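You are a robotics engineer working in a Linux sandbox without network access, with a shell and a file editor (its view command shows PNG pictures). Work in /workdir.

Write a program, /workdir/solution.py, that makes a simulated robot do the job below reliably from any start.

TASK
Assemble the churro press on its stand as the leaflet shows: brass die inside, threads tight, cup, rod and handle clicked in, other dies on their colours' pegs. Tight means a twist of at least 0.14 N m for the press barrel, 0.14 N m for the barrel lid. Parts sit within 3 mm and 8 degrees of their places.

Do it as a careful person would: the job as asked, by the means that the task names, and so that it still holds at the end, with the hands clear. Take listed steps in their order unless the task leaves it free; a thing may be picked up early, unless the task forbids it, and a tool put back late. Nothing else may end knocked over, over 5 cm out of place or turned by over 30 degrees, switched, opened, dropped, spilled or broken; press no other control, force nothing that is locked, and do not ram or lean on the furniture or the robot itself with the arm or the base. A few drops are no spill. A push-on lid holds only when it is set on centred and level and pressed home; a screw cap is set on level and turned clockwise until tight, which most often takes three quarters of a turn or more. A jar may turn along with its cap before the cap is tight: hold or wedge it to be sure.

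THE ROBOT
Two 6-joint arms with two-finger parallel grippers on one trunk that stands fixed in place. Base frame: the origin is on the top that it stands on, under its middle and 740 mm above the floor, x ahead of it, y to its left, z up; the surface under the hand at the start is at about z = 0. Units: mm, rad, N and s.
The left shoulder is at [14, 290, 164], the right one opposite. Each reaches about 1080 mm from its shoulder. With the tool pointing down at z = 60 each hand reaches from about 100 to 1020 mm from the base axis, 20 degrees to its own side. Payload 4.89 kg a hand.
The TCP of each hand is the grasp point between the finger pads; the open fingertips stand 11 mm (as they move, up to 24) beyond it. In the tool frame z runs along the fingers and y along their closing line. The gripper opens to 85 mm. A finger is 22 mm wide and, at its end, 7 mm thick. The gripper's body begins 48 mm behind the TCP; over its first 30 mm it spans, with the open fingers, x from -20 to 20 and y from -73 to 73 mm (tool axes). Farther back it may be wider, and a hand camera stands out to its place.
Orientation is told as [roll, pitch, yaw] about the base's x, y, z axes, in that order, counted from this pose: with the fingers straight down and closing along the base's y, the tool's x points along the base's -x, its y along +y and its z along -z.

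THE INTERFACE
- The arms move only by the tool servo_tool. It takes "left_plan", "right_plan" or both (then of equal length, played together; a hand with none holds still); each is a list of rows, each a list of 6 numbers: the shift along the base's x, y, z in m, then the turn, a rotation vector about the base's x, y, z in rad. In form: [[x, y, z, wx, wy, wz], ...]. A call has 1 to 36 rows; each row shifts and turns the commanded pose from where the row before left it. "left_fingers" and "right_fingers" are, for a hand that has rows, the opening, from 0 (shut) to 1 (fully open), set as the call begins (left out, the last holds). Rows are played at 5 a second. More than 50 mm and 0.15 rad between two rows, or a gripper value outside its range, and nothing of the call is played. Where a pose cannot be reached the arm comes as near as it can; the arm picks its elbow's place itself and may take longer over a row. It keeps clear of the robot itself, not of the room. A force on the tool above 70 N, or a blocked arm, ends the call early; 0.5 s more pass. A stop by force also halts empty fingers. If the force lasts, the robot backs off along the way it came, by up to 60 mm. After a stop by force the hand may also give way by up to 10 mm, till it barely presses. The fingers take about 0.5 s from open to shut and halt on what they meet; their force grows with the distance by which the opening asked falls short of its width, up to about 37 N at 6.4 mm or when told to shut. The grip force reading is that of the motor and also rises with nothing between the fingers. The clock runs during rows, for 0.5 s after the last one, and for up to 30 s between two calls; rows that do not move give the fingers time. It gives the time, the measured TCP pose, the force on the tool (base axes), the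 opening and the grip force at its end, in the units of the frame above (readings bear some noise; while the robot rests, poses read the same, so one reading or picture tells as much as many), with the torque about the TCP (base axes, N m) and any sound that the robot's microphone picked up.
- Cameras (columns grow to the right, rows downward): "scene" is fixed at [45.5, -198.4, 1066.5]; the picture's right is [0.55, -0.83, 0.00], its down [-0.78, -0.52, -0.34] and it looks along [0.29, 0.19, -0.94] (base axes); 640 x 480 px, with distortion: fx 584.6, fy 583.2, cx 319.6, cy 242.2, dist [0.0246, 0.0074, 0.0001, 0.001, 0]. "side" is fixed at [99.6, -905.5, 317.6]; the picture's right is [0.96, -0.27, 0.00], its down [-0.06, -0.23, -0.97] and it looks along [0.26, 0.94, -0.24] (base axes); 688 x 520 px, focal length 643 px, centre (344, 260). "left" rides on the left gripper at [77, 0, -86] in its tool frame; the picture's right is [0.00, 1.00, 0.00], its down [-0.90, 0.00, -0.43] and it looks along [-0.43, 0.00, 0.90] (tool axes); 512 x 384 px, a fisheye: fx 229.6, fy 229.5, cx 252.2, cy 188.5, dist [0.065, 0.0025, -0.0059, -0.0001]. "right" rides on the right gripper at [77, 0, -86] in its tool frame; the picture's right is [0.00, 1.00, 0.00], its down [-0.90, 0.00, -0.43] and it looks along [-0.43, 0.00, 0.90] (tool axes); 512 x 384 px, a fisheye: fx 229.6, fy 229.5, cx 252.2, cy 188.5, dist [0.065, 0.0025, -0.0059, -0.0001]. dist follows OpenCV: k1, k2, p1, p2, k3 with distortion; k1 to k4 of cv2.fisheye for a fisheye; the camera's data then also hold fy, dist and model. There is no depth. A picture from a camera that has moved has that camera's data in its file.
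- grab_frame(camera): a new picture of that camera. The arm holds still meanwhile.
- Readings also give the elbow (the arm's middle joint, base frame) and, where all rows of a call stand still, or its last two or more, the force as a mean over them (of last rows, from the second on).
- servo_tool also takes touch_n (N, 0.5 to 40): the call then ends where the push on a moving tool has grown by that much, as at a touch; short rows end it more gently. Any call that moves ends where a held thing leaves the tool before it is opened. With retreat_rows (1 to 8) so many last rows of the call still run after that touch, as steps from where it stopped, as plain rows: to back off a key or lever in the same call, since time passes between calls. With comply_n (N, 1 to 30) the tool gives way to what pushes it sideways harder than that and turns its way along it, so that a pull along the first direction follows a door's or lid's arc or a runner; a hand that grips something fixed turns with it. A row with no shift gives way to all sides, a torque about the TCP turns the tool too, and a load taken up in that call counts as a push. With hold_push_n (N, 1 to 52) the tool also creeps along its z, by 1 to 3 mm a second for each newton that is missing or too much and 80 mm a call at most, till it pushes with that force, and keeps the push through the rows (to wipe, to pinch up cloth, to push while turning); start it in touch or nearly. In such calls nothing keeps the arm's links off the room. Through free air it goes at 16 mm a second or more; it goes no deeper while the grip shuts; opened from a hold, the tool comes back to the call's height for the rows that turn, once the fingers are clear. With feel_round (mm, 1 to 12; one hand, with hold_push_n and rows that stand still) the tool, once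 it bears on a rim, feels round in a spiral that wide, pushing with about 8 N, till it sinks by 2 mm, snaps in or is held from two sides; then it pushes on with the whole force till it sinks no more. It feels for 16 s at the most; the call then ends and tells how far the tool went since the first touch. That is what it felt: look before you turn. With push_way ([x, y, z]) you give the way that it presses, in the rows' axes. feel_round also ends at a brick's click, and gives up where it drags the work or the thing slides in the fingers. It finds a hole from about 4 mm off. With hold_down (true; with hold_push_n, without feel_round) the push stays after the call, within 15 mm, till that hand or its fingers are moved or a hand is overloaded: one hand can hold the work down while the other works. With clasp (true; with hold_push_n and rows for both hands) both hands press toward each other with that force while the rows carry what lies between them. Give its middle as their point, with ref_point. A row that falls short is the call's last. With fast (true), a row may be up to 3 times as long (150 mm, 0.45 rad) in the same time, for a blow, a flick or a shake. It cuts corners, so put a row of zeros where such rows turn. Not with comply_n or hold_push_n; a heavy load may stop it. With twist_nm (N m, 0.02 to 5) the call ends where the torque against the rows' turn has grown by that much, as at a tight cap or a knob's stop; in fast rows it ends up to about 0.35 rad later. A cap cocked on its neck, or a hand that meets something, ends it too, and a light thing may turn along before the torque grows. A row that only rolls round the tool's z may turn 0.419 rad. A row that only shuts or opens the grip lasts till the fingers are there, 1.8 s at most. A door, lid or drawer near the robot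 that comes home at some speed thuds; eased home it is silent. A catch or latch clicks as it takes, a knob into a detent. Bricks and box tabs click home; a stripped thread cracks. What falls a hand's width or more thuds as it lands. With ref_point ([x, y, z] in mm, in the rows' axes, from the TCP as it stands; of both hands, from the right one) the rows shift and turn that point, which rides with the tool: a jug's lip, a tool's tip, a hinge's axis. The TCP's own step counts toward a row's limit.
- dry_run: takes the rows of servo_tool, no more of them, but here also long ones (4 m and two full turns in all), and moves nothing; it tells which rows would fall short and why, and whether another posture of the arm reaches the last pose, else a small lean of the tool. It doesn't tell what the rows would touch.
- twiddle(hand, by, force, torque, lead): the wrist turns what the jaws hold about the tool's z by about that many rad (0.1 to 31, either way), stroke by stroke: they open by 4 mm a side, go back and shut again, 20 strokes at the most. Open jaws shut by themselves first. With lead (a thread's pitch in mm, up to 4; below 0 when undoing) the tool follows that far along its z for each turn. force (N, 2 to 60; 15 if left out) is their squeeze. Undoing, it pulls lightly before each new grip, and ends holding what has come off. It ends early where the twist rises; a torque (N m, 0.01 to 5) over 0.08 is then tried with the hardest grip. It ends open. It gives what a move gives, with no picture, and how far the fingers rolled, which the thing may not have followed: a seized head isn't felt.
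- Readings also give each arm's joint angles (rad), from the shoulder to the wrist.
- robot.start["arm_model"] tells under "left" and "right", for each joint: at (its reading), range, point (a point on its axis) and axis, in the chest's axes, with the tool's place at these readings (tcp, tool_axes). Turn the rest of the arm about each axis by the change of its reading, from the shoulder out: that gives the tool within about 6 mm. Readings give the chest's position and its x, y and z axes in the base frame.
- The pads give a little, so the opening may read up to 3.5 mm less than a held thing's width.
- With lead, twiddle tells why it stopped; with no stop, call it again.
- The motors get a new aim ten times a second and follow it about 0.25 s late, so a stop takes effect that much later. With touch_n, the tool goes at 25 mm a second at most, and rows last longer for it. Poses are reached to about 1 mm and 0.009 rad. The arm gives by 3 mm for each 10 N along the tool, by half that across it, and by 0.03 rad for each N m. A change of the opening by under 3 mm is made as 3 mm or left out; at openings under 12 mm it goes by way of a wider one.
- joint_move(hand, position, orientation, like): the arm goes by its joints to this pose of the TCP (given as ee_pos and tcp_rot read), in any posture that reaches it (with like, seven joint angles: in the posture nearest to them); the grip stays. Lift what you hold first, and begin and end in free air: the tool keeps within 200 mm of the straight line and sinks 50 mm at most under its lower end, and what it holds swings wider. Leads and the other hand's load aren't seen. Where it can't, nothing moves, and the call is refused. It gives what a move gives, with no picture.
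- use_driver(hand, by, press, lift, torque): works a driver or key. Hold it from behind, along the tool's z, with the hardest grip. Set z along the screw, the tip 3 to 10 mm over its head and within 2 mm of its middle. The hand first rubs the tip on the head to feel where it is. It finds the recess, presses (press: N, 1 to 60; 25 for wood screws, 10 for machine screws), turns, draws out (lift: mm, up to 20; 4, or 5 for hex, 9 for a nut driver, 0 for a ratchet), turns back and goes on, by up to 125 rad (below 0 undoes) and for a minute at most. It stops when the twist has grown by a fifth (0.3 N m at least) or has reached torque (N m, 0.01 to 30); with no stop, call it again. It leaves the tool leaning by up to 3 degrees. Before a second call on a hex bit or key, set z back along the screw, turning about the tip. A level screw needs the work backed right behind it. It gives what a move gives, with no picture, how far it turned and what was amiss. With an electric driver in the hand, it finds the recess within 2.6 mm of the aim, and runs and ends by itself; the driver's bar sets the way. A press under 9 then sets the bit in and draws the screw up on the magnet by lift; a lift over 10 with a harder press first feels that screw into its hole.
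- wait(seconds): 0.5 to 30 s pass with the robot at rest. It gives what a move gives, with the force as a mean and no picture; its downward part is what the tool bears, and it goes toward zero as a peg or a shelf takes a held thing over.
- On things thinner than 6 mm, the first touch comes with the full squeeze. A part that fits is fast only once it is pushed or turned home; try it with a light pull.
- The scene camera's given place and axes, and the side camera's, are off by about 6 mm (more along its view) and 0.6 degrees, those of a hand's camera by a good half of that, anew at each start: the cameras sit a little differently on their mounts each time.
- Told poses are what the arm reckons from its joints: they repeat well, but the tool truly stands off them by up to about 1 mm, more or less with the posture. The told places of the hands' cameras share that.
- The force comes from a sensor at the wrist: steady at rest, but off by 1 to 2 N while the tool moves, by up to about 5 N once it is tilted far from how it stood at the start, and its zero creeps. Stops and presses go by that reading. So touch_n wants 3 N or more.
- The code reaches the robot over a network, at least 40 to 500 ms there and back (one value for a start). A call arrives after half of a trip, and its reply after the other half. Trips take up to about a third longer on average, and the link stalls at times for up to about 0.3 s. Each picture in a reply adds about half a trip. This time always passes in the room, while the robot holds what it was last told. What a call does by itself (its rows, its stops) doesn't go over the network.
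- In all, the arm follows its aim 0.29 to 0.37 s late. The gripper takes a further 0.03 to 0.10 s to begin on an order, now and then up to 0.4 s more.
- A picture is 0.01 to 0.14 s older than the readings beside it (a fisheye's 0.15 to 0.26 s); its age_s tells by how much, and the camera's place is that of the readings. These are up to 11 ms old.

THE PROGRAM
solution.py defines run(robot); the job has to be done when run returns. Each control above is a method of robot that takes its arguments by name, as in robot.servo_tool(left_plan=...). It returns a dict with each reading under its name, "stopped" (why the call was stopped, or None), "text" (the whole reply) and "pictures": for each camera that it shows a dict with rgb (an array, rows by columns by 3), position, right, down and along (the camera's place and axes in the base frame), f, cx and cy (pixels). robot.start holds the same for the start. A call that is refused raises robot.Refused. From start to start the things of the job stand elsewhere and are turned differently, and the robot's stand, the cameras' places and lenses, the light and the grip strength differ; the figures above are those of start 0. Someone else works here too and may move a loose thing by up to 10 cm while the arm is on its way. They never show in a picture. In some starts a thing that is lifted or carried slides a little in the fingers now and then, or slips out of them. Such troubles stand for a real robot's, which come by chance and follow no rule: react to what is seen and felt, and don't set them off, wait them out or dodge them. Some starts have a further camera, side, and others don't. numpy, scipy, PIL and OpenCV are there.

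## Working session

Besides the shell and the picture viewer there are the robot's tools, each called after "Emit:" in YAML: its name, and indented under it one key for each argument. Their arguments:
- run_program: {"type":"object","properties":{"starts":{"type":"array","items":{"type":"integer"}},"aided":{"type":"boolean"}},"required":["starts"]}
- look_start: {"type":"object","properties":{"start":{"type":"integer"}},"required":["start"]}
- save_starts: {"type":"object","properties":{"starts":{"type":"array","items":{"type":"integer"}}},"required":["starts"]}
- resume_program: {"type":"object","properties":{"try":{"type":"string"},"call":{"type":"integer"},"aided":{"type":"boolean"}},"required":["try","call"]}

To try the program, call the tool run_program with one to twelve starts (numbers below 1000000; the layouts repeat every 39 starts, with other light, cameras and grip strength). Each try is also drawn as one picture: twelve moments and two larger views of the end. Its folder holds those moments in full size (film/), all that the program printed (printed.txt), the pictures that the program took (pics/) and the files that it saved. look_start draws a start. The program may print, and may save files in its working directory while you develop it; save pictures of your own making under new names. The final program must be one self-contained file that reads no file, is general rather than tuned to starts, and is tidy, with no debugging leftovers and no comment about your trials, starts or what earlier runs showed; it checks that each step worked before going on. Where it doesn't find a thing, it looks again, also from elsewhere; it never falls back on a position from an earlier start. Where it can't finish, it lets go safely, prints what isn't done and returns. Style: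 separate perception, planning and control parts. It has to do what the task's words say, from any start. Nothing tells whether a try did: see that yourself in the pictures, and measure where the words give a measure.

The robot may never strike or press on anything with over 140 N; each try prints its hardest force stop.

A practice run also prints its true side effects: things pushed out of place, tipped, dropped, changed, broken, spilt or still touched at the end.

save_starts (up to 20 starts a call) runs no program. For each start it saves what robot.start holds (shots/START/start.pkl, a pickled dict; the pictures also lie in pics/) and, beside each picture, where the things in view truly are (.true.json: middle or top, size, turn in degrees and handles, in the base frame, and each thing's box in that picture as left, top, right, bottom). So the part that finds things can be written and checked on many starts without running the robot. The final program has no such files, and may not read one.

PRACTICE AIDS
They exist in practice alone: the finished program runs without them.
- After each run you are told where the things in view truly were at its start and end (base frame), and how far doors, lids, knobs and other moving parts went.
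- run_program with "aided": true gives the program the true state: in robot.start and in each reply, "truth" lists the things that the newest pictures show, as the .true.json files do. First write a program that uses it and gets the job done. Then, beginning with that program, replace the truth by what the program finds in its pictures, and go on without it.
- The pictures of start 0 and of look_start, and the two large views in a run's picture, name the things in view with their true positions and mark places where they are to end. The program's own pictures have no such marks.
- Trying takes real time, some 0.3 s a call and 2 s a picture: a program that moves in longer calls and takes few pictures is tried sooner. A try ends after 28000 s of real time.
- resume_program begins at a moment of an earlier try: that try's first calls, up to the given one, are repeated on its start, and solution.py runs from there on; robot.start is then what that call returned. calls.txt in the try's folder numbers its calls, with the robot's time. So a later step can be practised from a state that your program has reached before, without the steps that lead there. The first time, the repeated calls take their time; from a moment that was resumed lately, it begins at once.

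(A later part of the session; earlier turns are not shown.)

```bash
cd /workdir; F='check_press|   route|hop \[|twist_about|tighten|nestle|confirm True|find_held plan [^S]*$|grip (left|right)|is_seated True'; for s in 10 18 25; do echo "#### $s"; grep -v -E "$F" runs/028_start$s/trace.txt | sed -E 's/search .*(brass|piston|rod|cup) ([0-9.]+ [^ ]+).*/search .. \1 \2/' | cut -c1-150 | awk '/it is not to be seen/{n++} n<1 || (s==25 && n<2)' s=$s; done
```

```text
#### 10
  58    108 survey d[ 0.4 -0.4] yaw 0.4 boards 2 fix 3 | cup 0.58 0.5/0.0/t0 | brass 0.62 0.4/0.0/t0 | barrel 0.61 0.6/0.0/t0 | piston 0.47 1.0/0.5/t-
  58    108 ===== nozzle cup cpu 54
  64    142 locate nozzle cup 0.66 at [425. 355.   8.] d[-0.  -0.1  0. ] tilt 0.0/0 yaw 0.9 
  64    142 plan_fetch seat True n 72 left w 58 lean 0/0 tcp [ 0.  0. 32.] 
  68    149 confirm False left d[ 44.  -59.1   0. ] tilt 0.0/0 yaw 5.9 
  68    149 !! nozzle cup: it has moved
  77    163 missed ['nozzle cup'] 
  83    172 locate nozzle cup 0.69 at [381. 414.   8.] d[0.2 0.3 0. ] tilt 0.0/0 yaw 0.8 
  83    172 plan_fetch seat True n 199 left w 58 lean 0/0 tcp [ 0.  0. 30.] 
  94    192 check_foot d[-0.7 -0.2 -0.2] tilt 0.2/0 yaw -0.5 
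  99    200 check_foot d[-0.7 -0.5 -0.6] tilt 0.3/0 yaw -0.5 
 101    205 hover True lean 0 true off [ 0.  0. 16.] tilt 0 
 102    206 DROP at seat nozzle cup true off [ 4.  2. 23.] tilt 0
 105    211 !! nozzle cup: let fall
 135    248 search .. cup 0.36 1.0/-2.0/t0
 144    298 locate nozzle cup 0.42 at [263.  -2.  18.] d[-1.2 -1.  -2. ] tilt 0.0/0 yaw 1.2 [116s]
 144    298    truly [264.0, -1.0, 35.0] yaw -133.0 tilt 0
 144    298 plan_fetch seat True n 324 right w 58 lean 0/0 tcp [ 0.  0. 32.] 
 155    344 check_foot d[-2.4 -0.1 -2.5] tilt 0.4/0 yaw -0.3 
 158    347 check_foot d[-2.5 -0.2 -2.3] tilt 0.4/0 yaw -0.3 
 160    351 hover True lean 0 true off [ 0. -1. 18.] tilt 0 
 162    355 touch True right F[-0.2  0.6  0.9] tw 0.00 w 58.0 foot 18.2 
 174    372 touch True right F[-0.4  0.2  0.8] tw -0.01 w 16.5 
 184    388    heard snap
 184    388 push_home 1 right F[-7.5  0.6 27.5] tw -0.05 w 14.0 
 185    390 press True nozzle cup true off [0. 0. 0.] tilt 0 
 185    390 ===== brass die cpu 184
 197    412 locate brass die 0.63 at [425. 265.   8.] d[-0.1  0.1  0. ] tilt 0.0/0 
 197    412 plan_fetch seat True n 28 left w 40.3 lean 0/0 tcp [ 0.   0.  29.6] 
 217    446 hover True lean 0 true off [ 0. -1. 13.] tilt 0 
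 218    447 DROP at seat brass die true off [12. -8. 20.] tilt 0
 221    452 !! brass die: let fall
 251    490 search .. brass 0.31 3.6/-7.2/t0
 263    543 locate brass die 0.31 at [268.   1.  42.] d[-1.7  3.6 -5.7] tilt 13.6/17 [37s]
 263    543    truly [270.0, -4.0, 55.0] yaw -131.0 tilt 17
 263    543 plan_fetch seat True n 0 [4s]
 263    543 doubt brass die 
 263    543 !! brass die: there is no way to grip it
 291    592 search .. rod 0.38 1.3/-0.5/t0
 300    642 doubt brass die 
 300    642 inspect False  [8s]
 330    690 search .. brass 0.26 1.9/1.4/t-4
 340    742 doubt brass die 
 340    742 inspect False  [8s]
 349    764 doubt brass die 
 349    764 inspect False  [5s]
 379    806 search .. brass 0.26 2.4/1.5/t-2
 388    856 doubt brass die 
 388    856 inspect False  [9s]
 397    877 doubt brass die 
 397    877 inspect False  [8s]
 397    877    truly [270.0, -4.0, 55.0] yaw -131.0 tilt 17
#### 18
  58     92 survey d[0.2 0.5] yaw 0.1 boards 2 fix 3 | cup 0.52 0.6/0.0/t0 | brass 0.61 0.4/0.0/t0 | barrel 0.54 0.2/0.0/t-0 | piston 0.57 0.2/0.0/t0 
  58     92 ===== nozzle cup cpu 46
  65    123 locate nozzle cup 0.65 at [481. 465.   8.] d[-0.3 -0.3  0. ] tilt 0.0/0 yaw 0.6 
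  65    123 plan_fetch seat True n 53 left w 58 lean 0/0 tcp [ 0.  0. 32.] 
  76    141 check_foot d[-1.3  0.1  0.3] tilt 0.1/0 yaw 0.6 
  81    148 check_foot d[0.2 1.1 0.5] tilt 0.3/0 yaw 1.5 
  83    151 hover True lean 0 true off [ 1. -1. 16.] tilt 0 
  84    153 DROP at seat nozzle cup true off [-2. -2. 23.] tilt 0
  87    157 !! nozzle cup: let fall
 117    188 search .. cup 0.34 0.8/-2.0/t0
 129    237 locate nozzle cup 0.41 at [337. 149.  18.] d[ 0.  -0.3 -2. ] tilt 0.0/0 yaw 41.4 [109s]
 129    237    truly [337.0, 149.0, 35.0] yaw -172.0 tilt 0
 129    237 plan_fetch seat True n 248 left w 58 lean 0/0 tcp [ 0.  0. 32.] 
 140    280 check_foot d[-1.5 -0.  -2.1] tilt 0.2/0 yaw 2.0 
 143    282 check_foot d[-1.2 -0.5 -3. ] tilt 0.2/0 yaw 1.9 
 145    286 hover True lean 0 true off [ 1.  1. 19.] tilt 0 
 147    289 touch True left F[-1.1 -0.5  0.9] tw 0.02 w 56.8 foot 26.9 
 163    313 touch True left F[ 0.  -0.1  1.8] tw 0.00 w 16.4 
 173    326    heard snap
 173    326 push_home 1 left F[-6.6  0.2 32. ] tw 0.01 w 16.8 
 174    328 press True nozzle cup true off [0. 0. 0.] tilt 0 
 174    328 ===== brass die cpu 164
 182    340 locate brass die 0.65 at [465. 373.   8.] d[-0.1 -0.2  0. ] tilt 0.0/0 
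 182    340 plan_fetch seat True n 19 left w 40.3 lean 0/0 tcp [ 0.   0.  29.6] 
 200    364 hover True lean 0 true off [-1.  0. 13.] tilt 0 
 201    365 DROP at seat brass die true off [ 6. -6. 20.] tilt 0
 204    369 !! brass die: let fall
 234    400 search .. brass 0.37 0.4/-4.3/t-9
 245    448 locate brass die 0.46 at [342. 143.  48.] d[-0.1  0.3 -0.6] tilt 15.6/15 [32s]
 245    448    truly [341.0, 144.0, 55.0] yaw -137.0 tilt 15
 245    448 plan_fetch seat True n 15 left w 40.3 lean 16/0 tcp [ 0.   0.  29.6] 
 261    473 hover True lean 1 true off [ 0.  1. 13.] tilt 2 
 263    477 touch True left F[ 0.1 -0.7  1.2] tw 0.00 w 40.8 foot 43.2 
 268    482 ===== press barrel cpu 201
 277    497 locate press barrel 0.69 at [542. -94.  29.] d[-0.2  0.  -0.5] tilt 93.0/93 
 277    497 plan_fetch seat True n 35 right w 50.4 lean 43/50 tcp [-6.9  0.  54.2] [7s]
 296    539 hover True lean 50 true off [ 0. -1. 26.] tilt 0 
 297    541 DROP at seat press barrel true off [-6. -1. 32.] tilt 0
 299    543    heard pop
 300    545 !! press barrel: let fall
 304    548 find_held plan d[-2.1  0.6 33.1] tilt 0.7/1 SLID [15.9 -0.  12.8] rot 1.1 fit d[-2.   0.5 12.7] tilt 0.4/1 
 306    550 MOVED brass churro die [338.0, 148.0, 50.0] [338.0, 149.0, 62.0]
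 306    550 MOVED nozzle cup [337.0, 148.0, 34.0] [338.0, 149.0, 46.0]
 307    550 find_held plan d[-1.8  0.8 12.8] tilt 0.4/1 SLID [10.8  0.   6.6] rot 0.2 fit d[-0.2  0.2  0.3] tilt 0.4/1 
 309    553 MOVED brass churro die [338.0, 149.0, 62.0] [336.0, 150.0, 74.0]
 309    553 MOVED nozzle cup [338.0, 149.0, 46.0] [336.0, 150.0, 58.0]
 312    557 hover True lean 51 true off [ 0. -1. 25.] tilt 1 [3s]
 314    560 MOVED brass churro die [337.0, 147.0, 69.0] [337.0, 148.0, 52.0]
 314    560 MOVED nozzle cup [336.0, 147.0, 53.0] [337.0, 148.0, 36.0]
 314    560 touch True right F[ 0.   0.9 -0.6] tw 0.05 w 49.2 foot 46.7 
 363    662 screw true off [0. 0. 1.] tilt 0 
 363    662 ===== piston cpu 217
 375    679 locate piston 0.68 at [ 391. -341.    8.] d[0.  0.1 0. ] tilt 0.0/0 
 375    679 plan_fetch seat True n 337 right w 19 lean 0/0 tcp [ 0.   0.  40.4] 
 393    708 hover True lean 0 true off [ 1.  0. 99.] tilt 0 
 394    709 DROP at seat piston true off [ -1.   5. 106.] tilt 0
 397    713 !! piston: let fall
 426    745 search .. rod 0.45 1.1/-0.5/t0
 438    796 doubt piston 
 438    796 inspect False  [30s]
 468    860 search .. piston 0.27 79.5/-39.5/t1
 482    910 missed ['piston'] 
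 482    910 doubt piston 
 482    910 inspect False  [31s]
 492    954 doubt piston 
 492    954 inspect False  [27s]
 522   1011 search .. piston 0.26 254.9/-57.0/t-94
 533   1061 doubt piston 
 533   1061 inspect False  [21s]
 555   1146 missed ['piston'] 
 555   1146 doubt piston 
 555   1146 inspect False  [52s]
 555   1146    truly [337.0, 142.0, 78.0] yaw -174.0 tilt 94
#### 25
  58     88 survey d[0.7 0.2] yaw -0.1 boards 2 fix 3 | cup 0.60 0.3/0.0/t0 | brass 0.58 0.4/0.0/t0 | barrel 0.60 0.1/-0.8/t1 | piston 0.54 0.9/0.0/t0
  58     88 ===== nozzle cup cpu 43
  64    118 locate nozzle cup 0.60 at [425. 305.   8.] d[-0.1 -0.1  0. ] tilt 0.0/0 yaw 0.0 
  64    118 plan_fetch seat True n 126 left w 58 lean 0/0 tcp [ 0.  0. 30.] 
  75    135 check_foot d[ 0.1  0.3 -0.4] tilt 0.4/0 yaw -0.4 
  80    143 check_foot d[0.4 0.  0.5] tilt 0.4/0 yaw -0.4 
  82    147 hover True lean 0 true off [ 0.  0. 16.] tilt 0 
  83    148 DROP at seat nozzle cup true off [ 3. -6. 23.] tilt 0
  86    152 !! nozzle cup: let fall
 116    184 search .. cup 0.35 1.0/-2.0/t0
 125    232 locate nozzle cup 0.43 at [ 241. -105.   18.] d[ 0.1  0.2 -2. ] tilt 0.0/0 yaw 42.9 [105s]
 125    232    truly [241.0, -105.0, 35.0] yaw -147.0 tilt 0
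 125    232 plan_fetch seat True n 234 right w 58 lean 0/0 tcp [ 0.  0. 32.] 
 136    276 check_foot d[ 0.2  0.5 -2.7] tilt 0.2/0 yaw 0.5 
 139    277 check_foot d[-0.7  0.4 -2.4] tilt 0.7/0 yaw 0.5 
 141    281 hover True lean 1 true off [ 1. -1. 19.] tilt 1 
 143    284 touch True right F[-0.4  1.4  0.4] tw 0.00 w 57.6 foot 25.9 
 160    309 touch True right F[0.  0.2 1. ] tw -0.02 w 16.3 
 169    321    heard snap
 169    321 push_home 1 right F[-5.  -4.8 29.8] tw 0.05 w 12.8 
 170    322 !! nozzle cup: the right arm was stopped: stopped in row 4 (right hand): the held thing left the tool; the commanded pose is now the measu
 178    331 touch True right F[-0.1 -0.5  0.6] tw 0.01 w 16.1 
 178    331 push_home 1 right F[-0.1 -0.5  0.6] tw 0.01 w 16.1 
 179    333 press True nozzle cup true off [0. 0. 0.] tilt 0 
 179    333 ===== brass die cpu 157
 189    350 locate brass die 0.60 at [419. 180.   8.] d[-0.2  0.3  0. ] tilt 0.0/0 
 189    350 plan_fetch seat True n 39 left w 40.3 lean 0/0 tcp [ 0.   0.  29.6] 
 207    375 hover True lean 0 true off [ 0. -1. 13.] tilt 0 
 208    376 DROP at seat brass die true off [ 1.  0. 20.] tilt 0
 211    380 !! brass die: let fall
 241    413 search .. brass 0.45 0.7/0.3/t2
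 250    452 locate brass die 0.45 at [ 241. -105.   43.] d[ 0.  -0.4 -0. ] tilt 1.2/0 [29s]
 250    452    truly [241.0, -105.0, 50.0] yaw 38.0 tilt 0
 250    452 plan_fetch seat True n 0 [4s]
 250    452 doubt brass die 
 250    452 !! brass die: there is no way to grip it
 278    493 search .. brass 0.27 0.9/-0.2/t1
 287    535 doubt brass die 
 287    535 inspect False  [8s]
 296    555 doubt brass die 
 296    555 inspect False  [5s]
 326    593 search .. brass 0.27 1.3/0.4/t3
 335    635 doubt brass die 
 335    635 inspect False  [8s]
 344    655 doubt brass die 
 344    655 inspect False  [5s]
 374    691 search .. brass 0.25 0.9/-0.6/t3
 383    740 doubt brass die 
 383    740 inspect False  [8s]
 392    760 doubt brass die 
 392    760 inspect False  [5s]
 392    760    truly [241.0, -105.0, 50.0] yaw 38.0 tilt 0
 392    760 !! brass die: it is not to be seen
 420    793 search .. brass 0.26 1.1/-0.3/t1
 429    836 doubt brass die 
 429    836 inspect False  [8s]
 438    856 locate brass die 0.30 at [ 241. -105.   43.] d[-0.2 -0.4  0.2] tilt 0.5/0 [39s]
 438    856    truly [241.0, -105.0, 50.0] yaw 38.0 tilt 0
 438    856 plan_fetch seat True n 45 right w 40.3 lean 1/0 tcp [ 0.   0.  29.6] 
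 454    880 hover True lean 0 true off [ 1.  0. 15.] tilt 5 
 456    883 touch True right F[ 0.1  0.2 -0.2] tw -0.01 w 40.0 foot 46.7 
 464    896 ===== press barrel cpu 354
 471    906 locate press barrel 0.68 at [ 418. -319.   39.] d[ 0.   0.1 -0. ] tilt 94.7/94 
 471    906 plan_fetch seat True n 24 right w 50.4 lean 45/50 tcp [ 6.9 -0.  66.6] [4s]
 488    937 hover True lean 50 true off [-1. -1. 25.] tilt 1 
 489    938 DROP at seat press barrel true off [-1.  5. 31.] tilt 1
 492    942 !! press barrel: let fall
 495    945    heard pop
 496    945 find_held plan d[-0.4  2.8 32.8] tilt 0.1/0 SLID [12.1  0.  15.2] rot 1.0 fit d[ 0.8 -1.  13.7] tilt 0.9/0 
 498    948 MOVED brass churro die [242.0, -105.0, 50.0] [241.0, -104.0, 61.0]
 498    948 MOVED nozzle cup [241.0, -105.0, 34.0] [240.0, -104.0, 45.0]
 499    948 find_held plan d[ 1.  -0.6 14.1] tilt 0.6/0 SLID [11.   0.   7.7] rot 0.5 fit d[0.6 0.3 0.7] tilt 0.3/0 
 501    950 MOVED brass churro die [241.0, -104.0, 61.0] [241.0, -105.0, 75.0]
 501    950 MOVED nozzle cup [240.0, -104.0, 45.0] [240.0, -105.0, 59.0]
 504    954 hover True lean 51 true off [ 0. -1. 25.] tilt 0 [3s]
 506    957 MOVED brass churro die [242.0, -106.0, 69.0] [242.0, -105.0, 51.0]
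 506    957 MOVED nozzle cup [241.0, -106.0, 53.0] [241.0, -105.0, 35.0]
 506    957 touch True right F[-0.8 -0.1  0.2] tw 0.05 w 49.2 foot 46.8 
 552   1055 screw true off [0. 0. 1.] tilt 0 
 552   1055 ===== piston cpu 367
 560   1067 locate piston 0.69 at [ 297. -459.    8.] d[-0.2 -0.6  0. ] tilt 0.0/0 
 560   1067 plan_fetch seat True n 194 right w 19 lean 10/10 tcp [ 3.  -0.8 40.6] 
 580   1097 hover True lean 10 true off [  0.  -1. 100.] tilt 0 
 581   1098 DROP at seat piston true off [  0.  -1. 106.] tilt 0
 582   1100    heard thud
 584   1102 !! piston: let fall
 585   1104 ===== piston rod cpu 371
 592   1116 locate piston rod 0.51 at [ 425. -438.    8.] d[-0.2 -0.6 -0.5] tilt 0.0/0 
 592   1116 plan_fetch seat True n 528 right w 12 lean 0/0 tcp [  0.    0.  125.5] [3s]
 610   1143 hover True lean 0 true off [ 0.  -1.  85.5] tilt 0 
 611   1144 DROP at seat piston rod true off [-9.  -7.  92.5] tilt 0
 612   1146    heard thud
 614   1148 !! piston rod: let fall
 643   1178 search lid 0.76 1.1/-0.5/t0 | blue 0.72 0.1/0.0/t0 | handle 0.73 0.6/0.0/t0 | green 0.67 0.1/0.0/t0 | red 0.65 0.9/0.0/t0 | ring 0.66 0.7/
 653   1226 doubt piston rod 
 653   1226 inspect False  [27s]
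 683   1285 search .. rod 0.28 515.5/-144.0/t85
 695   1336 doubt piston rod 
 695   1336 inspect False  [24s]
 718   1429 doubt piston rod 
 718   1429 inspect False  [62s]
 748   1491 search .. rod 0.28 543.5/-130.7/t67
 760   1541 doubt piston rod 
 760   1541 inspect False  [24s]
 771   1587 doubt piston rod 
 771   1587 inspect False  [30s]
 771   1587    truly [247.0, -97.0, 138.0] yaw -53.0 tilt 24
```

```bash
cd /workdir; wc -l src/*.py; cat src/a_geometry.py src/b_things.py src/c_camera.py
```

```text
   267 src/a_geometry.py
   105 src/b_things.py
   189 src/c_camera.py
   456 src/d_detect.py
   415 src/e_planning.py
   224 src/f_control.py
   190 src/g_look.py
   330 src/h_job.py
  2176 total
"""Assembles the churro press on its stand, in the order of the leaflet.

The file has five parts: geometry (poses and shapes), perception (cameras,
detection, model fitting), planning (kinematics, clearance, grasps), control
(arm motions and contact skills) and the job itself.  Lengths are in mm.
"""
import copy
import itertools
from functools import cache, cached_property, partial

import cv2
import numpy as np
from scipy import ndimage
from scipy.spatial.distance import cdist
from scipy.spatial.transform import Rotation, Slerp

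# ============================================================================
# Geometry
# ============================================================================

X, Y, Z = np.eye(3)
TOOL_DOWN = np.diag([-1.0, 1.0, -1.0])


def turn(vector):
    return cv2.Rodrigues(np.asarray(vector, float))[0]


def turn_vector(matrix):
    return Rotation.from_matrix(matrix).as_rotvec()


def pose(position=(0, 0, 0), rotation=np.eye(3)):
    """A 4 x 4 frame, or a stack of them."""
    matrix = np.zeros(np.broadcast_shapes(np.shape(position)[:-1], np.shape(rotation)[:-2]) + (4, 4))
    matrix[..., :3, :3], matrix[..., :3, 3], matrix[..., 3, 3] = rotation, position, 1
    return matrix


def spin(angle):
    return pose(rotation=turn(Z * angle))


def shifted(frame, shift):
    return pose(frame[..., :3, 3] + shift, frame[..., :3, :3])


def turned(frame, shape, rotation):
    """The frame of a shape that has been turned about its middle."""
    return pose(apply(frame, shape.middle), rotation @ frame[:3, :3]) @ pose(-shape.middle)


def invert(frame):
    return pose(-frame[:3, :3].T @ frame[:3, 3], frame[:3, :3].T)


def apply(frame, points):
    moved = np.asarray(points) @ np.swapaxes(frame[..., :3, :3], -1, -2)
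    return moved + (frame[:3, 3] if frame.ndim == 2 else frame[..., None, :3, 3])


def norm(vector):
    return float(np.linalg.norm(vector))


def unit(vectors):
    return vectors / (np.linalg.norm(vectors, axis=-1, keepdims=True) + 1e-12)


def wrap(angle, period=2 * np.pi):
    return (angle + period / 2) % period - period / 2


def heading(angle):
    return np.array([np.cos(angle), np.sin(angle), 0.0])


def bearing(vector):
    return float(np.arctan2(vector[1], vector[0]))


def angle_between(a, b):
    return float(np.arctan2(norm(np.cross(a, b)), np.dot(a, b)))


def swing(a, b):
    """The shortest rotation that takes direction a to direction b."""
    axis = np.cross(a, b)
    if norm(axis) < 1e-9:
        axis = np.cross(a, X if abs(a[0]) < 0.9 else Y)
    return turn(unit(axis) * angle_between(a, b))


def difference(a, b):
    """The distance and the angle between two frames."""
    return norm(a[:3, 3] - b[:3, 3]), norm(turn_vector(a[:3, :3] @ b[:3, :3].T))


def is_near(a, b, distance, angle):
    return bool(np.all(np.less(difference(a, b), (distance, angle))))


def tool_rotation(yaw, pitch=0.0):
    """Fingers down; a positive pitch raises the hand camera."""
    return turn(Z * yaw) @ turn(Y * pitch) @ TOOL_DOWN


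class Prism:
    """An upright rounded rectangle, hollow if it has a wall thickness or a round bore; bevel sets its upper rim back."""

    def __init__(self, half, corner, bottom, top, wall=None, centre=(0, 0), colour=None, bevel=0.0, bore=0.0):
        self.half, self.corner, self.bevel, self.bore = np.array(half, float), corner, bevel, bore
        self.bottom, self.top, self.wall = bottom, top, wall
        self.centre, self.colour = np.array(centre, float), colour
        self.low = np.append(self.centre - self.half, bottom)
        self.high = np.append(self.centre + self.half, top)

    def moved(self, shift):
        return Prism(self.half, self.corner, self.bottom + shift[2], self.top + shift[2], self.wall,
                     self.centre + shift[:2], self.colour, self.bevel, self.bore)

    def distance(self, points):
        q = np.abs(points[..., :2] - self.centre) - self.half + self.corner
        side = (np.hypot(np.maximum(q[..., 0], 0), np.maximum(q[..., 1], 0))
                + np.minimum(np.maximum(q[..., 0], q[..., 1]), 0) - self.corner)
        if self.wall:
            side = np.maximum(side, -side - self.wall)
        if self.bore:
            side = np.maximum(side, self.bore - np.linalg.norm(points[..., :2] - self.centre, axis=-1))
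        face = np.maximum(self.bottom - points[..., 2], points[..., 2] - self.top)
        sharp = np.hypot(np.maximum(side, 0), np.maximum(face, 0)) + np.minimum(np.maximum(side, face), 0)
        return np.maximum(sharp, (side + points[..., 2] - self.top + 2 * self.bevel) / np.sqrt(2)) if self.bevel else sharp

    def contour(self, inset, spacing):
        """Evenly spaced points of the outline, with their outward normals."""
        radius = max(self.corner - inset, 0.2)
        core = self.half - inset - radius
        points, normals = [], []
        for quarter, sign in enumerate(((1, 1), (-1, 1), (-1, -1), (1, -1))):
            start = quarter * np.pi / 2
            out = heading(start)[:2]
            length = 2 * core[1 - quarter % 2]
            count = int(round(length / spacing))
            back = (np.arange(count) + 0.5) / max(count, 1) * length
            points.append(core * sign + radius * out + back[:, None] * [out[1], -out[0]])
            normals.append(np.tile(out, (count, 1)))
            count = int(round(radius * np.pi / 2 / spacing))
            angles = start + (np.arange(count) + 0.5) / max(count, 1) * np.pi / 2
            arc = np.column_stack([np.cos(angles), np.sin(angles)])
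            points.append(core * sign + radius * arc)
            normals.append(arc)
        return np.vstack(points) + self.centre, np.vstack(normals)

    def edges(self, eye, spacing):
        """Points and tangents of the rims and of the silhouette seen from eye."""
        points, tangents = [], []
        spacing = min(spacing, self.half.min() / 2.5)
        rims = [(0, self.bottom), (self.bevel, self.top - self.bevel)]
        for inset, height in rims + ([(self.wall, self.bottom), (self.wall, self.top)] if self.wall else []):
            flat, normals = self.contour(inset, spacing)
            points.append(np.column_stack([flat, np.full(len(flat), height)]))
            tangents.append(np.column_stack([-normals[:, 1], normals[:, 0], 0 * flat[:, 0]]))
        if self.bore:
            inner = tube(self.bore, 0, self.bottom, self.top, self.centre).edges(eye, spacing)
            points.append(inner[0][inner[1][:, 2] == 0])
            tangents.append(inner[1][inner[1][:, 2] == 0])
        count = max(int((self.top - self.bottom) / spacing), 1)
        heights = self.bottom + (np.arange(count) + 0.5) / count * (self.top - self.bottom)
        for flat in self.grazing_points(eye[:2]):
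            points.append(np.column_stack([np.tile(flat, (count, 1)), heights]))
            tangents.append(np.tile(Z, (count, 1)))
        return np.vstack(points), np.vstack(tangents)

    def grazing_points(self, eye):
        if self.distance(np.append(eye, self.top)) < 3 or np.all(np.abs(eye - self.centre) < self.half):
            return []
        found = []
        for sign in itertools.product((-1, 1), repeat=2):
            hub = self.centre + (self.half - self.corner) * sign
            spread = np.arccos(min(self.corner / norm(eye - hub), 1))
            found += [hub + self.corner * heading(bearing(eye - hub) + s * spread)[:2] for s in (-1, 1)]
        sides = [wrap(bearing(p - eye) - bearing(self.centre - eye)) for p in found]
        return [found[int(np.argmin(sides))], found[int(np.argmax(sides))]]

    def blocks(self, points, eye, margin):
        """Which of the points does this prism, grown by margin, hide from eye?"""
        way = eye - points
        way = np.where(np.abs(way) < 1e-9, 1e-9, way)
        near, far = (self.low - margin - points) / way, (self.high + margin - points) / way
        enter = np.maximum(np.minimum(near, far).max(axis=1), 0)
        leave = np.minimum(np.maximum(near, far).min(axis=1), 1)
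        hit = np.flatnonzero(enter < leave)
        steps = enter[hit, None] + (leave - enter)[hit, None] * np.linspace(0.01, 0.99, 24)
        samples = points[hit, None] + steps[..., None] * way[hit, None]
        hidden = np.zeros(len(points), bool)
        hidden[hit] = (self.distance(samples) < margin).any(axis=1)
        return hidden


def tube(outer, inner, bottom, top, centre=(0, 0), colour=None):
    return Prism((outer, outer), outer, bottom, top, outer - inner if inner else None, centre, colour)


def box(x_range, y_range, z_range, corner=1.0):
    low, high = np.transpose([sorted(x_range), sorted(y_range)])
    return Prism((high - low) / 2, corner, min(z_range), max(z_range), centre=(high + low) / 2)


class Shape:
    """A union of prisms; z = 0 is the foot of the thing and z is its axis."""

    def __init__(self, *prisms):
        self.prisms = prisms
        self.low = np.min([p.low for p in prisms], axis=0)
        self.high = np.max([p.high for p in prisms], axis=0)
        self.height, self.middle = self.high[2], (self.low + self.high) / 2

    def distance(self, points):
        return np.min([p.distance(points) for p in self.prisms], axis=0)

    def blocks(self, points, eye, margin):
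        return np.any([p.blocks(points, eye, margin) for p in self.prisms], axis=0)

    def edges(self, eye, spacing):
        """Points and tangents of the edges seen from eye, without the seams where prisms meet flush."""
        parts = [p.edges(eye, spacing) for p in self.prisms]
        points, tangents = (np.vstack(column) for column in zip(*parts))
        across = np.cross(tangents, Z)
        filled = sum(self.distance(points + 0.1 * (a * across + b * Z)) < -0.01 for a in (-1, 1) for b in (-1, 1))
        seen = (filled % 2 == 1) | (tangents[:, 2] != 0)
        seen[seen] = ~self.blocks(points[seen], eye, -0.15)
        return points[seen], tangents[seen]

    def skin(self, spacing):
        """Points on the outer walls."""
        rings = [(p.contour(0, min(spacing, p.half.min()))[0], z) for p in self.prisms
                 for z in np.linspace(p.bottom, p.top, int((p.top - p.bottom) / spacing) + 2)]
        return np.vstack([np.column_stack([flat, np.full(len(flat), z)]) for flat, z in rings])

    def core(self, spacing):
        """Points inside the walls that have the thing's own colour."""
        rings = [(p.contour((p.wall or p.half.min() - p.bore) / 2, min(spacing, p.half.min() / 2))[0], z)
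                 for p in self.prisms if p.colour is None
                 for z in np.linspace(p.bottom, p.top, int((p.top - p.bottom) / spacing) + 3)[1:-1]]
        return np.vstack([np.column_stack([flat, np.full(len(flat), z)]) for flat, z in rings])


class Outline:
    """Straight edges, each given by its two ends."""

    def __init__(self, lines):
        self.starts, self.ways = np.array(lines)[:, 0], np.diff(lines, axis=1)[:, 0]

    def edges(self, eye, spacing):
        shares = np.linspace(0.2, 0.8, 8)
        return np.vstack([self.starts + share * self.ways for share in shares]), np.tile(unit(self.ways), (len(shares), 1))


class Spheres:
    """A rough body made of balls."""

    def __init__(self, centres, radii):
        self.centres, self.radii = centres, radii
        self.low, self.high = (centres - radii[:, None]).min(axis=0), (centres + radii[:, None]).max(axis=0)

    def distance(self, points):
        return (cdist(points, self.centres) - self.radii).min(axis=1)


# ============================================================================
# The things
# ============================================================================

SLAB_TOP, BOARD_TOP = 18.0, 8.0
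WORK_DEPTH = 610.0   # the leaflet and other things stand behind the work
PEGS = {"red": (-72, 34), "blue": (72, 34), "green": (-72, -34), "black": (72, -34)}
STAND = Shape(Prism((102.5, 67.5), 12, 0, SLAB_TOP), Prism((24.5, 24.5), 0.3, SLAB_TOP, 28, 3),
              *[tube(5, 0, SLAB_TOP, 36.5, centre, name) for name, centre in PEGS.items()])
BOARD = Shape(Prism((117.5, 145), 12, 0, BOARD_TOP))
HOLDER, HOLDER_PLACE = Shape(tube(11, 7, 0, 11)), (75, 95, BOARD_TOP)
LEAFLET = Shape(box((0, 193), (-210, 210), (0, 3)), box((60, 170), (-150, 150), (0, 90)))
LEAFLET_FACE = Shape(box((0, 313), (-210, 210), (-3, 0)))
LEAFLET_SLOPE = pose(rotation=turn(-Y * 1.01))
MAST = Shape(box((-150, 75), (-50, 50), (0, 220), 30), box((-150, 30), (-90, 40), (220, 700), 30))


class Part:
    """One piece of the kit.

    bands:  (width, bottom, top) of the walls by which it may be gripped
    seat:   the place of its foot in the stand's frame when it is mounted
    rest:   the height of its foot when it is set on, before any push or turn
    entry:  the height of its foot at which it first meets the press
    caught: if its foot stops higher than this, it has not found its way in
    order:  how often it looks the same in a full turn, 0 if it is round
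    """

    def __init__(self, name, colour, shape, bands, seat, entry, caught, rest=None, order=0, joint="loose", reversible=False):
        self.name, self.colour, self.shape, self.bands = name, colour, shape, bands
        self.seat, self.entry, self.rest = np.array(seat, float), entry, seat[2] if rest is None else rest
        self.caught, self.order, self.joint, self.reversible = caught, order, joint, reversible
        self.skin, self.core = shape.skin(9), shape.core(12)
        self.oblong = shape.high[0] > shape.high[1]


def die(colour, seat, **fit):
    return Part(f"{colour} die", colour, Shape(tube(20.1, 6.3, 0, 14)), [(40.3, 0, 14)], seat, reversible=True, **fit)


CUP = Part("nozzle cup", "steel", Shape(Prism((20, 20), 4, 0, 12, bore=12), tube(29, 12, 12, 22), tube(25, 21.7, 22, 30),
                                        tube(21.7, 12, 22, 24)),
           [(58, 12, 22)], (0, 0, 19), entry=28, caught=22.3, rest=20, order=4, joint="snap")
BRASS_DIE = die("brass", (0, 0, 43), entry=49, caught=46.8, rest=44)
BARREL = Part("press barrel", "red", Shape(tube(28.7, 25.5, 0, 14, colour="steel"), tube(25.2, 22, 14, 98),
                                           tube(25.05, 21.85, 98, 110, colour="steel")),
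              [(50.4, 16, 110)], (0, 0, 39), entry=57, caught=47.5, rest=45, joint="thread")
PISTON = Part("piston", "white", Shape(tube(20.75, 0, 0, 13.5), tube(9.3, 4.85, 13.5, 26)),
              [(19, 14, 26), (42, 0, 14)], (0, 0, 57), entry=149, caught=142, rest=136, joint="slide")
ROD = Part("piston rod", "steel", Shape(tube(4.2, 0, 0, 12), tube(8.3, 0, 12, 15), tube(6, 0, 15, 125),
                                        tube(4.2, 0, 125, 135)),
           [(12, 17, 125)], (0, 0, 71), entry=149, caught=78, rest=72, joint="snap")
LID = Part("barrel lid", "steel", Shape(tube(29.5, 6.75, 11, 17), tube(29.5, 26, 0, 11)),
           [(59, 0, 17)], (0, 0, 139), entry=206, caught=147.5, rest=145, joint="thread")
RING = Part("buffer ring", "black", Shape(tube(12.8, 6.6, 0, 16)),
            [(25.6, 0, 16)], (0, 0, 156), entry=206, caught=185, reversible=True)
HANDLE = Part("cross handle", "brown", Shape(Prism((54.9, 12.2), 9, 0, 11.5, bevel=0.9, bore=4.5), Prism((54.9, 12.2), 9, 11.5, 22, bevel=0.9)),
              [(24, 0, 22)], (0, 0, 196), entry=206, caught=201.5, rest=197, order=2, joint="snap")
SPARE_DIES = [die(colour, (*PEGS[colour], SLAB_TOP), entry=38, caught=29) for colour in ("black", "blue", "green", "red")]
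PARTS = [CUP, BRASS_DIE, BARREL, PISTON, ROD, LID, RING, HANDLE, *SPARE_DIES]

FULL_OPENING = 85.0
CAMERA_PLACE = np.array([77.0, 0.0, -86.0])


def tip_reach(opening):
    """How far the fingertips stand beyond the TCP."""
    return np.sqrt(57.5 ** 2 - (opening / 2 - 5.5) ** 2) - 33.0


def finger_strips():
    """The light side faces of the open fingers, in the tool frame."""
    corners = np.array([(11.2, 44, 7.3), (11.2, 49.25, 7.3), (11.2, 49.25, -26.7), (11.2, 44, -26.7)])
    return Outline([(corners[k - 1] * side, corners[k] * side) for k in range(4) for side in ((1, 1, 1), (1, -1, 1))])


def gripper_bodies(tool, opening):
    """Pads, finger links and palm as (shape, pose) pairs."""
    tip, gap = tip_reach(opening), opening / 2
    bodies = [(Shape(box((-37, 37), (-42, 42), (-142, -62), 25)), tool)]
    for side in (-1, 1):
        pad = box((-11, 11), (side * gap, side * (gap + 7)), (tip - 37, tip))
        joint = box((-19, 19), (side * (gap + 1), side * (gap + 32)), (tip - 57, tip - 37))
        bodies.append((Shape(pad, joint), tool))
        root, end = np.array([0, side * 13.2, -77.5]), np.array([0, side * (gap + 7.5), tip - 44.5])
        links = Shape(box((-19.5, 19.5), (-6, 6), (0, 57.5)), box((-14, 14), (0, side * 36), (0, 57.5)))
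        bodies.append((links, tool @ pose(root, swing(Z, end - root))))
    return bodies


def hand_spheres(opening):
    """Centres and radii, in the tool frame, of balls that outline the hand and its camera."""
    tip, gap = tip_reach(opening), opening / 2
    finger = [(x, y, tip - back, 0) for x in (-11, -4, 4, 11) for y in (gap, gap + 7) for back in (0, 6, 14, 25)]
    finger += [(x, gap + 9, tip - 33, 8) for x in (-5, 5)]
    finger += [(x, gap + y, tip - 47, 13) for x in (-9, 9) for y in (14, 23)]
    finger += [(x, 13 + (gap - 5) * t, -77 + (tip + 33) * t, 9) for x in (-12, 0, 12) for t in (0.35, 0.7)]
    finger += [(0, 50 + (gap - 28) * t, -92 + (tip + 35) * t, 17) for t in (0, 0.4, 0.8)]
    finger += [(x, 18, z, 26) for x in (-14, 14) for z in (-88, -120)]
    finger += [(x, y, z, 20) for x, y in ((-37, 10), (-27, 30), (30, 25)) for z in (-97, -122)]
    middle = [(0, 0, -87, 25), (82, 0, -98, 38), (50, 0, -120, 24), (0, 0, -155, 48), (0, 0, -200, 50), (0, 0, -248, 60)]
    balls = np.vstack([finger, np.multiply(finger, (1, -1, 1, 1)), middle])
    return balls[:, :3], balls[:, 3]


# ============================================================================
# Perception
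# ============================================================================

# Ranges of log(red / green), log(blue / green) and log brightness, where grey is
# (0, 0) and the wooden table top is WOOD.
WOOD = np.array([0.28, -0.35, 0.0])
COLOURS = {
    "wood": ((0.18, 0.45), (-0.5, -0.22), (-0.9, 0.4)),
    "board": ((-0.17, -0.06), (0.04, 0.16), (-0.8, 0.25)),
    "white": ((-0.06, 0.08), (-0.12, 0.05), (0.3, 2.0)),
    "steel": ((-0.04, 0.10), (-0.12, 0.04), (-0.5, 0.6)),
    "black": ((-0.15, 0.15), (-0.2, 0.2), (-4.0, -0.65)),
    "brown": ((0.22, 0.6), (-0.5, -0.12), (-1.8, -0.3)),
    "glossy brown": ((0.27, 0.5), (-0.25, -0.1), (-0.5, 0.15)),
    "brass": ((0.1, 0.5), (-2.0, -0.62), (-1.4, 0.5)),
    "blue": ((-1.6, -0.28), (0.3, 1.6), (-1.5, 0.5)),
    "green": ((-2.0, -0.35), (-1.0, -0.1), (-1.5, 0.5)),
    "red": ((0.58, 2.5), (-0.45, 0.15), (-1.5, 0.5)),
}


def likeness(tones, colour):
    """From 1 for tones within the colour's ranges down to 0 for those well outside."""
    shades = [np.transpose(ranges) for name, ranges in COLOURS.items() if name.endswith(colour)]
    outside = [np.maximum(np.maximum(low - tones, tones - high), 0) / (0.05, 0.05, 0.12) for low, high in shades]
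    return np.exp(-np.square(outside).sum(axis=-1).min(axis=0))


def told_pose(picture):
    axes = np.column_stack([picture[k] for k in ("right", "down", "along")])
    return pose(picture["position"], Rotation.from_matrix(axes).as_matrix())


class View:
    """One picture of a hand camera, with its lens and its pose in the base frame."""

    def __init__(self, picture, mount, tool, opening):
        self.tool, self.pose, self.hand = tool, tool @ mount, gripper_bodies(tool, opening)
        self.focal = np.array([picture["f"], picture.get("fy", picture["f"])])
        self.centre = np.array([picture["cx"], picture["cy"]])
        self.dist = np.array(picture["dist"], float)
        self.rgb = np.asarray(picture["rgb"], np.float32)
        self.size, self.before = np.array(self.rgb.shape[1::-1]), None

    @property
    def eye(self):
        return self.pose[:3, 3]

    def of_hand(self):
        """The same view in the tool frame, with nothing hidden."""
        view = copy.copy(self)
        view.tool, view.hand = pose(), []
        return view

    @cached_property
    def tones(self):
        """The picture in the terms of COLOURS, freed of the camera's cast and exposure."""
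        red, green, blue = np.log(cv2.GaussianBlur(self.rgb, (0, 0), 0.7) + 4).transpose(2, 0, 1)
        tones = np.dstack([red - green, blue - green, (red + green + blue) / 3])
        wooden = (np.abs(tones[..., :2] - (0.33, -0.5)) < (0.21, 0.3)).all(axis=-1) & (green > 4)
        table = np.median(tones[wooden], axis=0) if wooden.mean() > 0.005 else (0.3, -0.37, 4.85)
        return (tones - table + WOOD).astype(np.float32)

    @cached_property
    def steps(self):
        """The colour gradient's structure tensor at each pixel: xx - yy, 2 xy and xx + yy."""
        smooth = cv2.GaussianBlur(self.rgb, (0, 0), 0.6)
        dx, dy = (cv2.Sobel(smooth, cv2.CV_32F, *order, scale=1 / 8) for order in ((1, 0), (0, 1)))
        tensor = np.dstack([(dx * dx - dy * dy).sum(axis=2), (2 * dx * dy).sum(axis=2), (dx * dx + dy * dy).sum(axis=2)])
        return cv2.GaussianBlur(tensor / (tensor[..., 2:] + 60), (0, 0), 0.7)

    def project(self, points, camera=None):
        camera = self.pose if camera is None else camera
        local = (np.asarray(points, float) - camera[:3, 3]) @ camera[:3, :3]
        radius = np.hypot(local[..., 0], local[..., 1]) + 1e-9
        angle = np.minimum(np.arctan2(radius, local[..., 2]), 1.6)
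        bent = angle * np.polyval([*self.dist[3::-1], 1], angle * angle)
        return self.centre + self.focal * local[..., :2] * (bent / radius)[..., None]

    def in_picture(self, pixels, border=4):
        inside = np.all((pixels > border) & (pixels < self.size - 1 - border), axis=-1)
        return inside & (np.linalg.norm(pixels - self.centre, axis=-1) < 0.49 * self.size[0] - border)

    def sees(self, points, obstacles=(), margin=1.5):
        seen = self.in_picture(self.project(points))
        for shape, frame in itertools.chain(self.hand, obstacles):
            back = invert(frame)
            seen[seen] = ~shape.blocks(apply(back, points[seen]), apply(back, self.eye), margin)
        return seen

    def sample(self, pixels, image=None):
        image = self.rgb if image is None else image
        flat = np.asarray(pixels, np.float32).reshape(-1, 2)
        padded = np.resize(flat, (len(flat) // 1024 + 1, 1024, 2))
        values = cv2.remap(image, padded, None, cv2.INTER_LINEAR, borderMode=cv2.BORDER_REPLICATE)
        return values.reshape(-1, *image.shape[2:])[:len(flat)].reshape(pixels.shape[:-1] + image.shape[2:])

    def tones_at(self, points):
        return self.sample(self.project(points), self.tones)

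    def novelty(self, points):
        """How clearly the points look otherwise than in the view before from this pose; 1 if there is none."""
        if self.before is None:
            return np.ones(points.shape[:-1])
        change = (self.tones_at(points) - self.before.tones_at(points)) / (0.06, 0.06, 0.12)
        return np.clip(np.linalg.norm(change, axis=-1) - 0.6, 0, 1)


def visible_edges(view, shape, frame, obstacles=(), spacing=3.0):
    """The model's edge points that this view shows, with pixels and pixel normals."""
    eye = apply(invert(frame), view.eye)
    points, tangents = shape.edges(eye, spacing * norm(eye) / view.focal[0])
    seen = view.sees(apply(frame, points), obstacles)
    points, tangents = points[seen], tangents[seen]
    pixels = view.project(apply(frame, points))
    along = unit(view.project(apply(frame, points + 0.2 * tangents)) - pixels)
    return points, pixels, along[:, ::-1] * [1, -1]


def find_edges(view, pixels, normals, reach):
    """For each pixel the nearest strong colour step along its normal: offset and strength."""
    offsets = np.arange(-reach - 2, reach + 2.01, 0.5)
    line = pixels[:, None] + offsets[:, None] * normals[:, None]
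    along = normals[:, None, ::-1] * [1, -1]
    profile = sum(view.sample(line + step * along) for step in (-1.0, 0.0, 1.0)) / 3
    slope = 2 * np.linalg.norm(ndimage.gaussian_filter1d(profile, 1.2, axis=1, order=1, mode="nearest"), axis=2)
    peak = np.zeros(slope.shape, bool)
    peak[:, 3:-3] = (slope[:, 3:-3] >= slope[:, 2:-4]) & (slope[:, 3:-3] > slope[:, 4:-2])
    merit = peak * np.sqrt(slope) * np.exp(-0.5 * (offsets / (0.8 * reach)) ** 2)
    best = np.clip(merit.argmax(axis=1), 1, len(offsets) - 2)
    rows = np.arange(len(best))
    before, top, after = (slope[rows, best + step] for step in (-1, 0, 1))
    fine = np.clip(0.5 * (before - after) / np.minimum(before - 2 * top + after, -1e-6), -1, 1)
    return offsets[best] + 0.5 * fine, top * peak[rows, best]


class Fit:
    """Moves a shape, and if asked the camera, till its edges meet those in the views.

    place(x) gives the shape's pose and mount(x) the camera's pose on the tool for
    the unknowns x, which start at zero and have the standard deviations spread.
    """

    def __init__(self, views, shape, place, spread, reaches, obstacles=(), mount=None):
        self.views, self.shape, self.place, self.mount = views, shape, place, mount
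        spread = np.array(spread, float)
        self.x = np.zeros(len(spread))
        self.support = 0.0
        for reach in reaches:
            matches = self.match(reach, obstacles)
            if sum(len(m[1]) for m in matches) < 12:
                break
            self.solve(matches, spread, max(0.35, 0.3 * reach))
        self.pose = place(self.x)

    def camera(self, view, x):
        return view.tool @ self.mount(x) if self.mount else view.pose

    def match(self, reach, obstacles):
        matches = []
        for view in self.views:
            view.pose = self.camera(view, self.x)
            points, pixels, normals = visible_edges(view, self.shape, self.place(self.x), obstacles)
            if len(points):
                offset, strength = find_edges(view, pixels, normals, reach)
                weight = np.clip((strength - 3) / 15, 0, 1)
                matches.append((view, points, pixels + offset[:, None] * normals, normals, weight))
        return matches

    def misses(self, matches, x):
        frame = self.place(x)
        return np.concatenate([((view.project(apply(frame, points), self.camera(view, x)) - goal) * normals).sum(axis=1)
                               for view, points, goal, normals, _ in matches])

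    def solve(self, matches, spread, scale):
        trust = np.concatenate([m[4] for m in matches])
        miss = self.misses(matches, self.x)
        slopes = np.column_stack([(self.misses(matches, self.x + 1e-3 * step) - miss) / 1e-3
                                  for step in np.diag(spread)])
        change = np.zeros(len(spread))
        for _ in range(8):
            weight = trust / (1 + ((miss + slopes @ change) / scale) ** 2) ** 1.5
            normal = slopes.T @ (weight[:, None] * slopes) + np.eye(len(spread))
            change = -np.linalg.solve(normal, slopes.T @ (weight * miss) + self.x / spread)
        self.x = self.x + change * spread
        self.support = float(np.mean((np.abs(miss + slopes @ change) < 0.8) * np.minimum(2 * trust, 1)))
```

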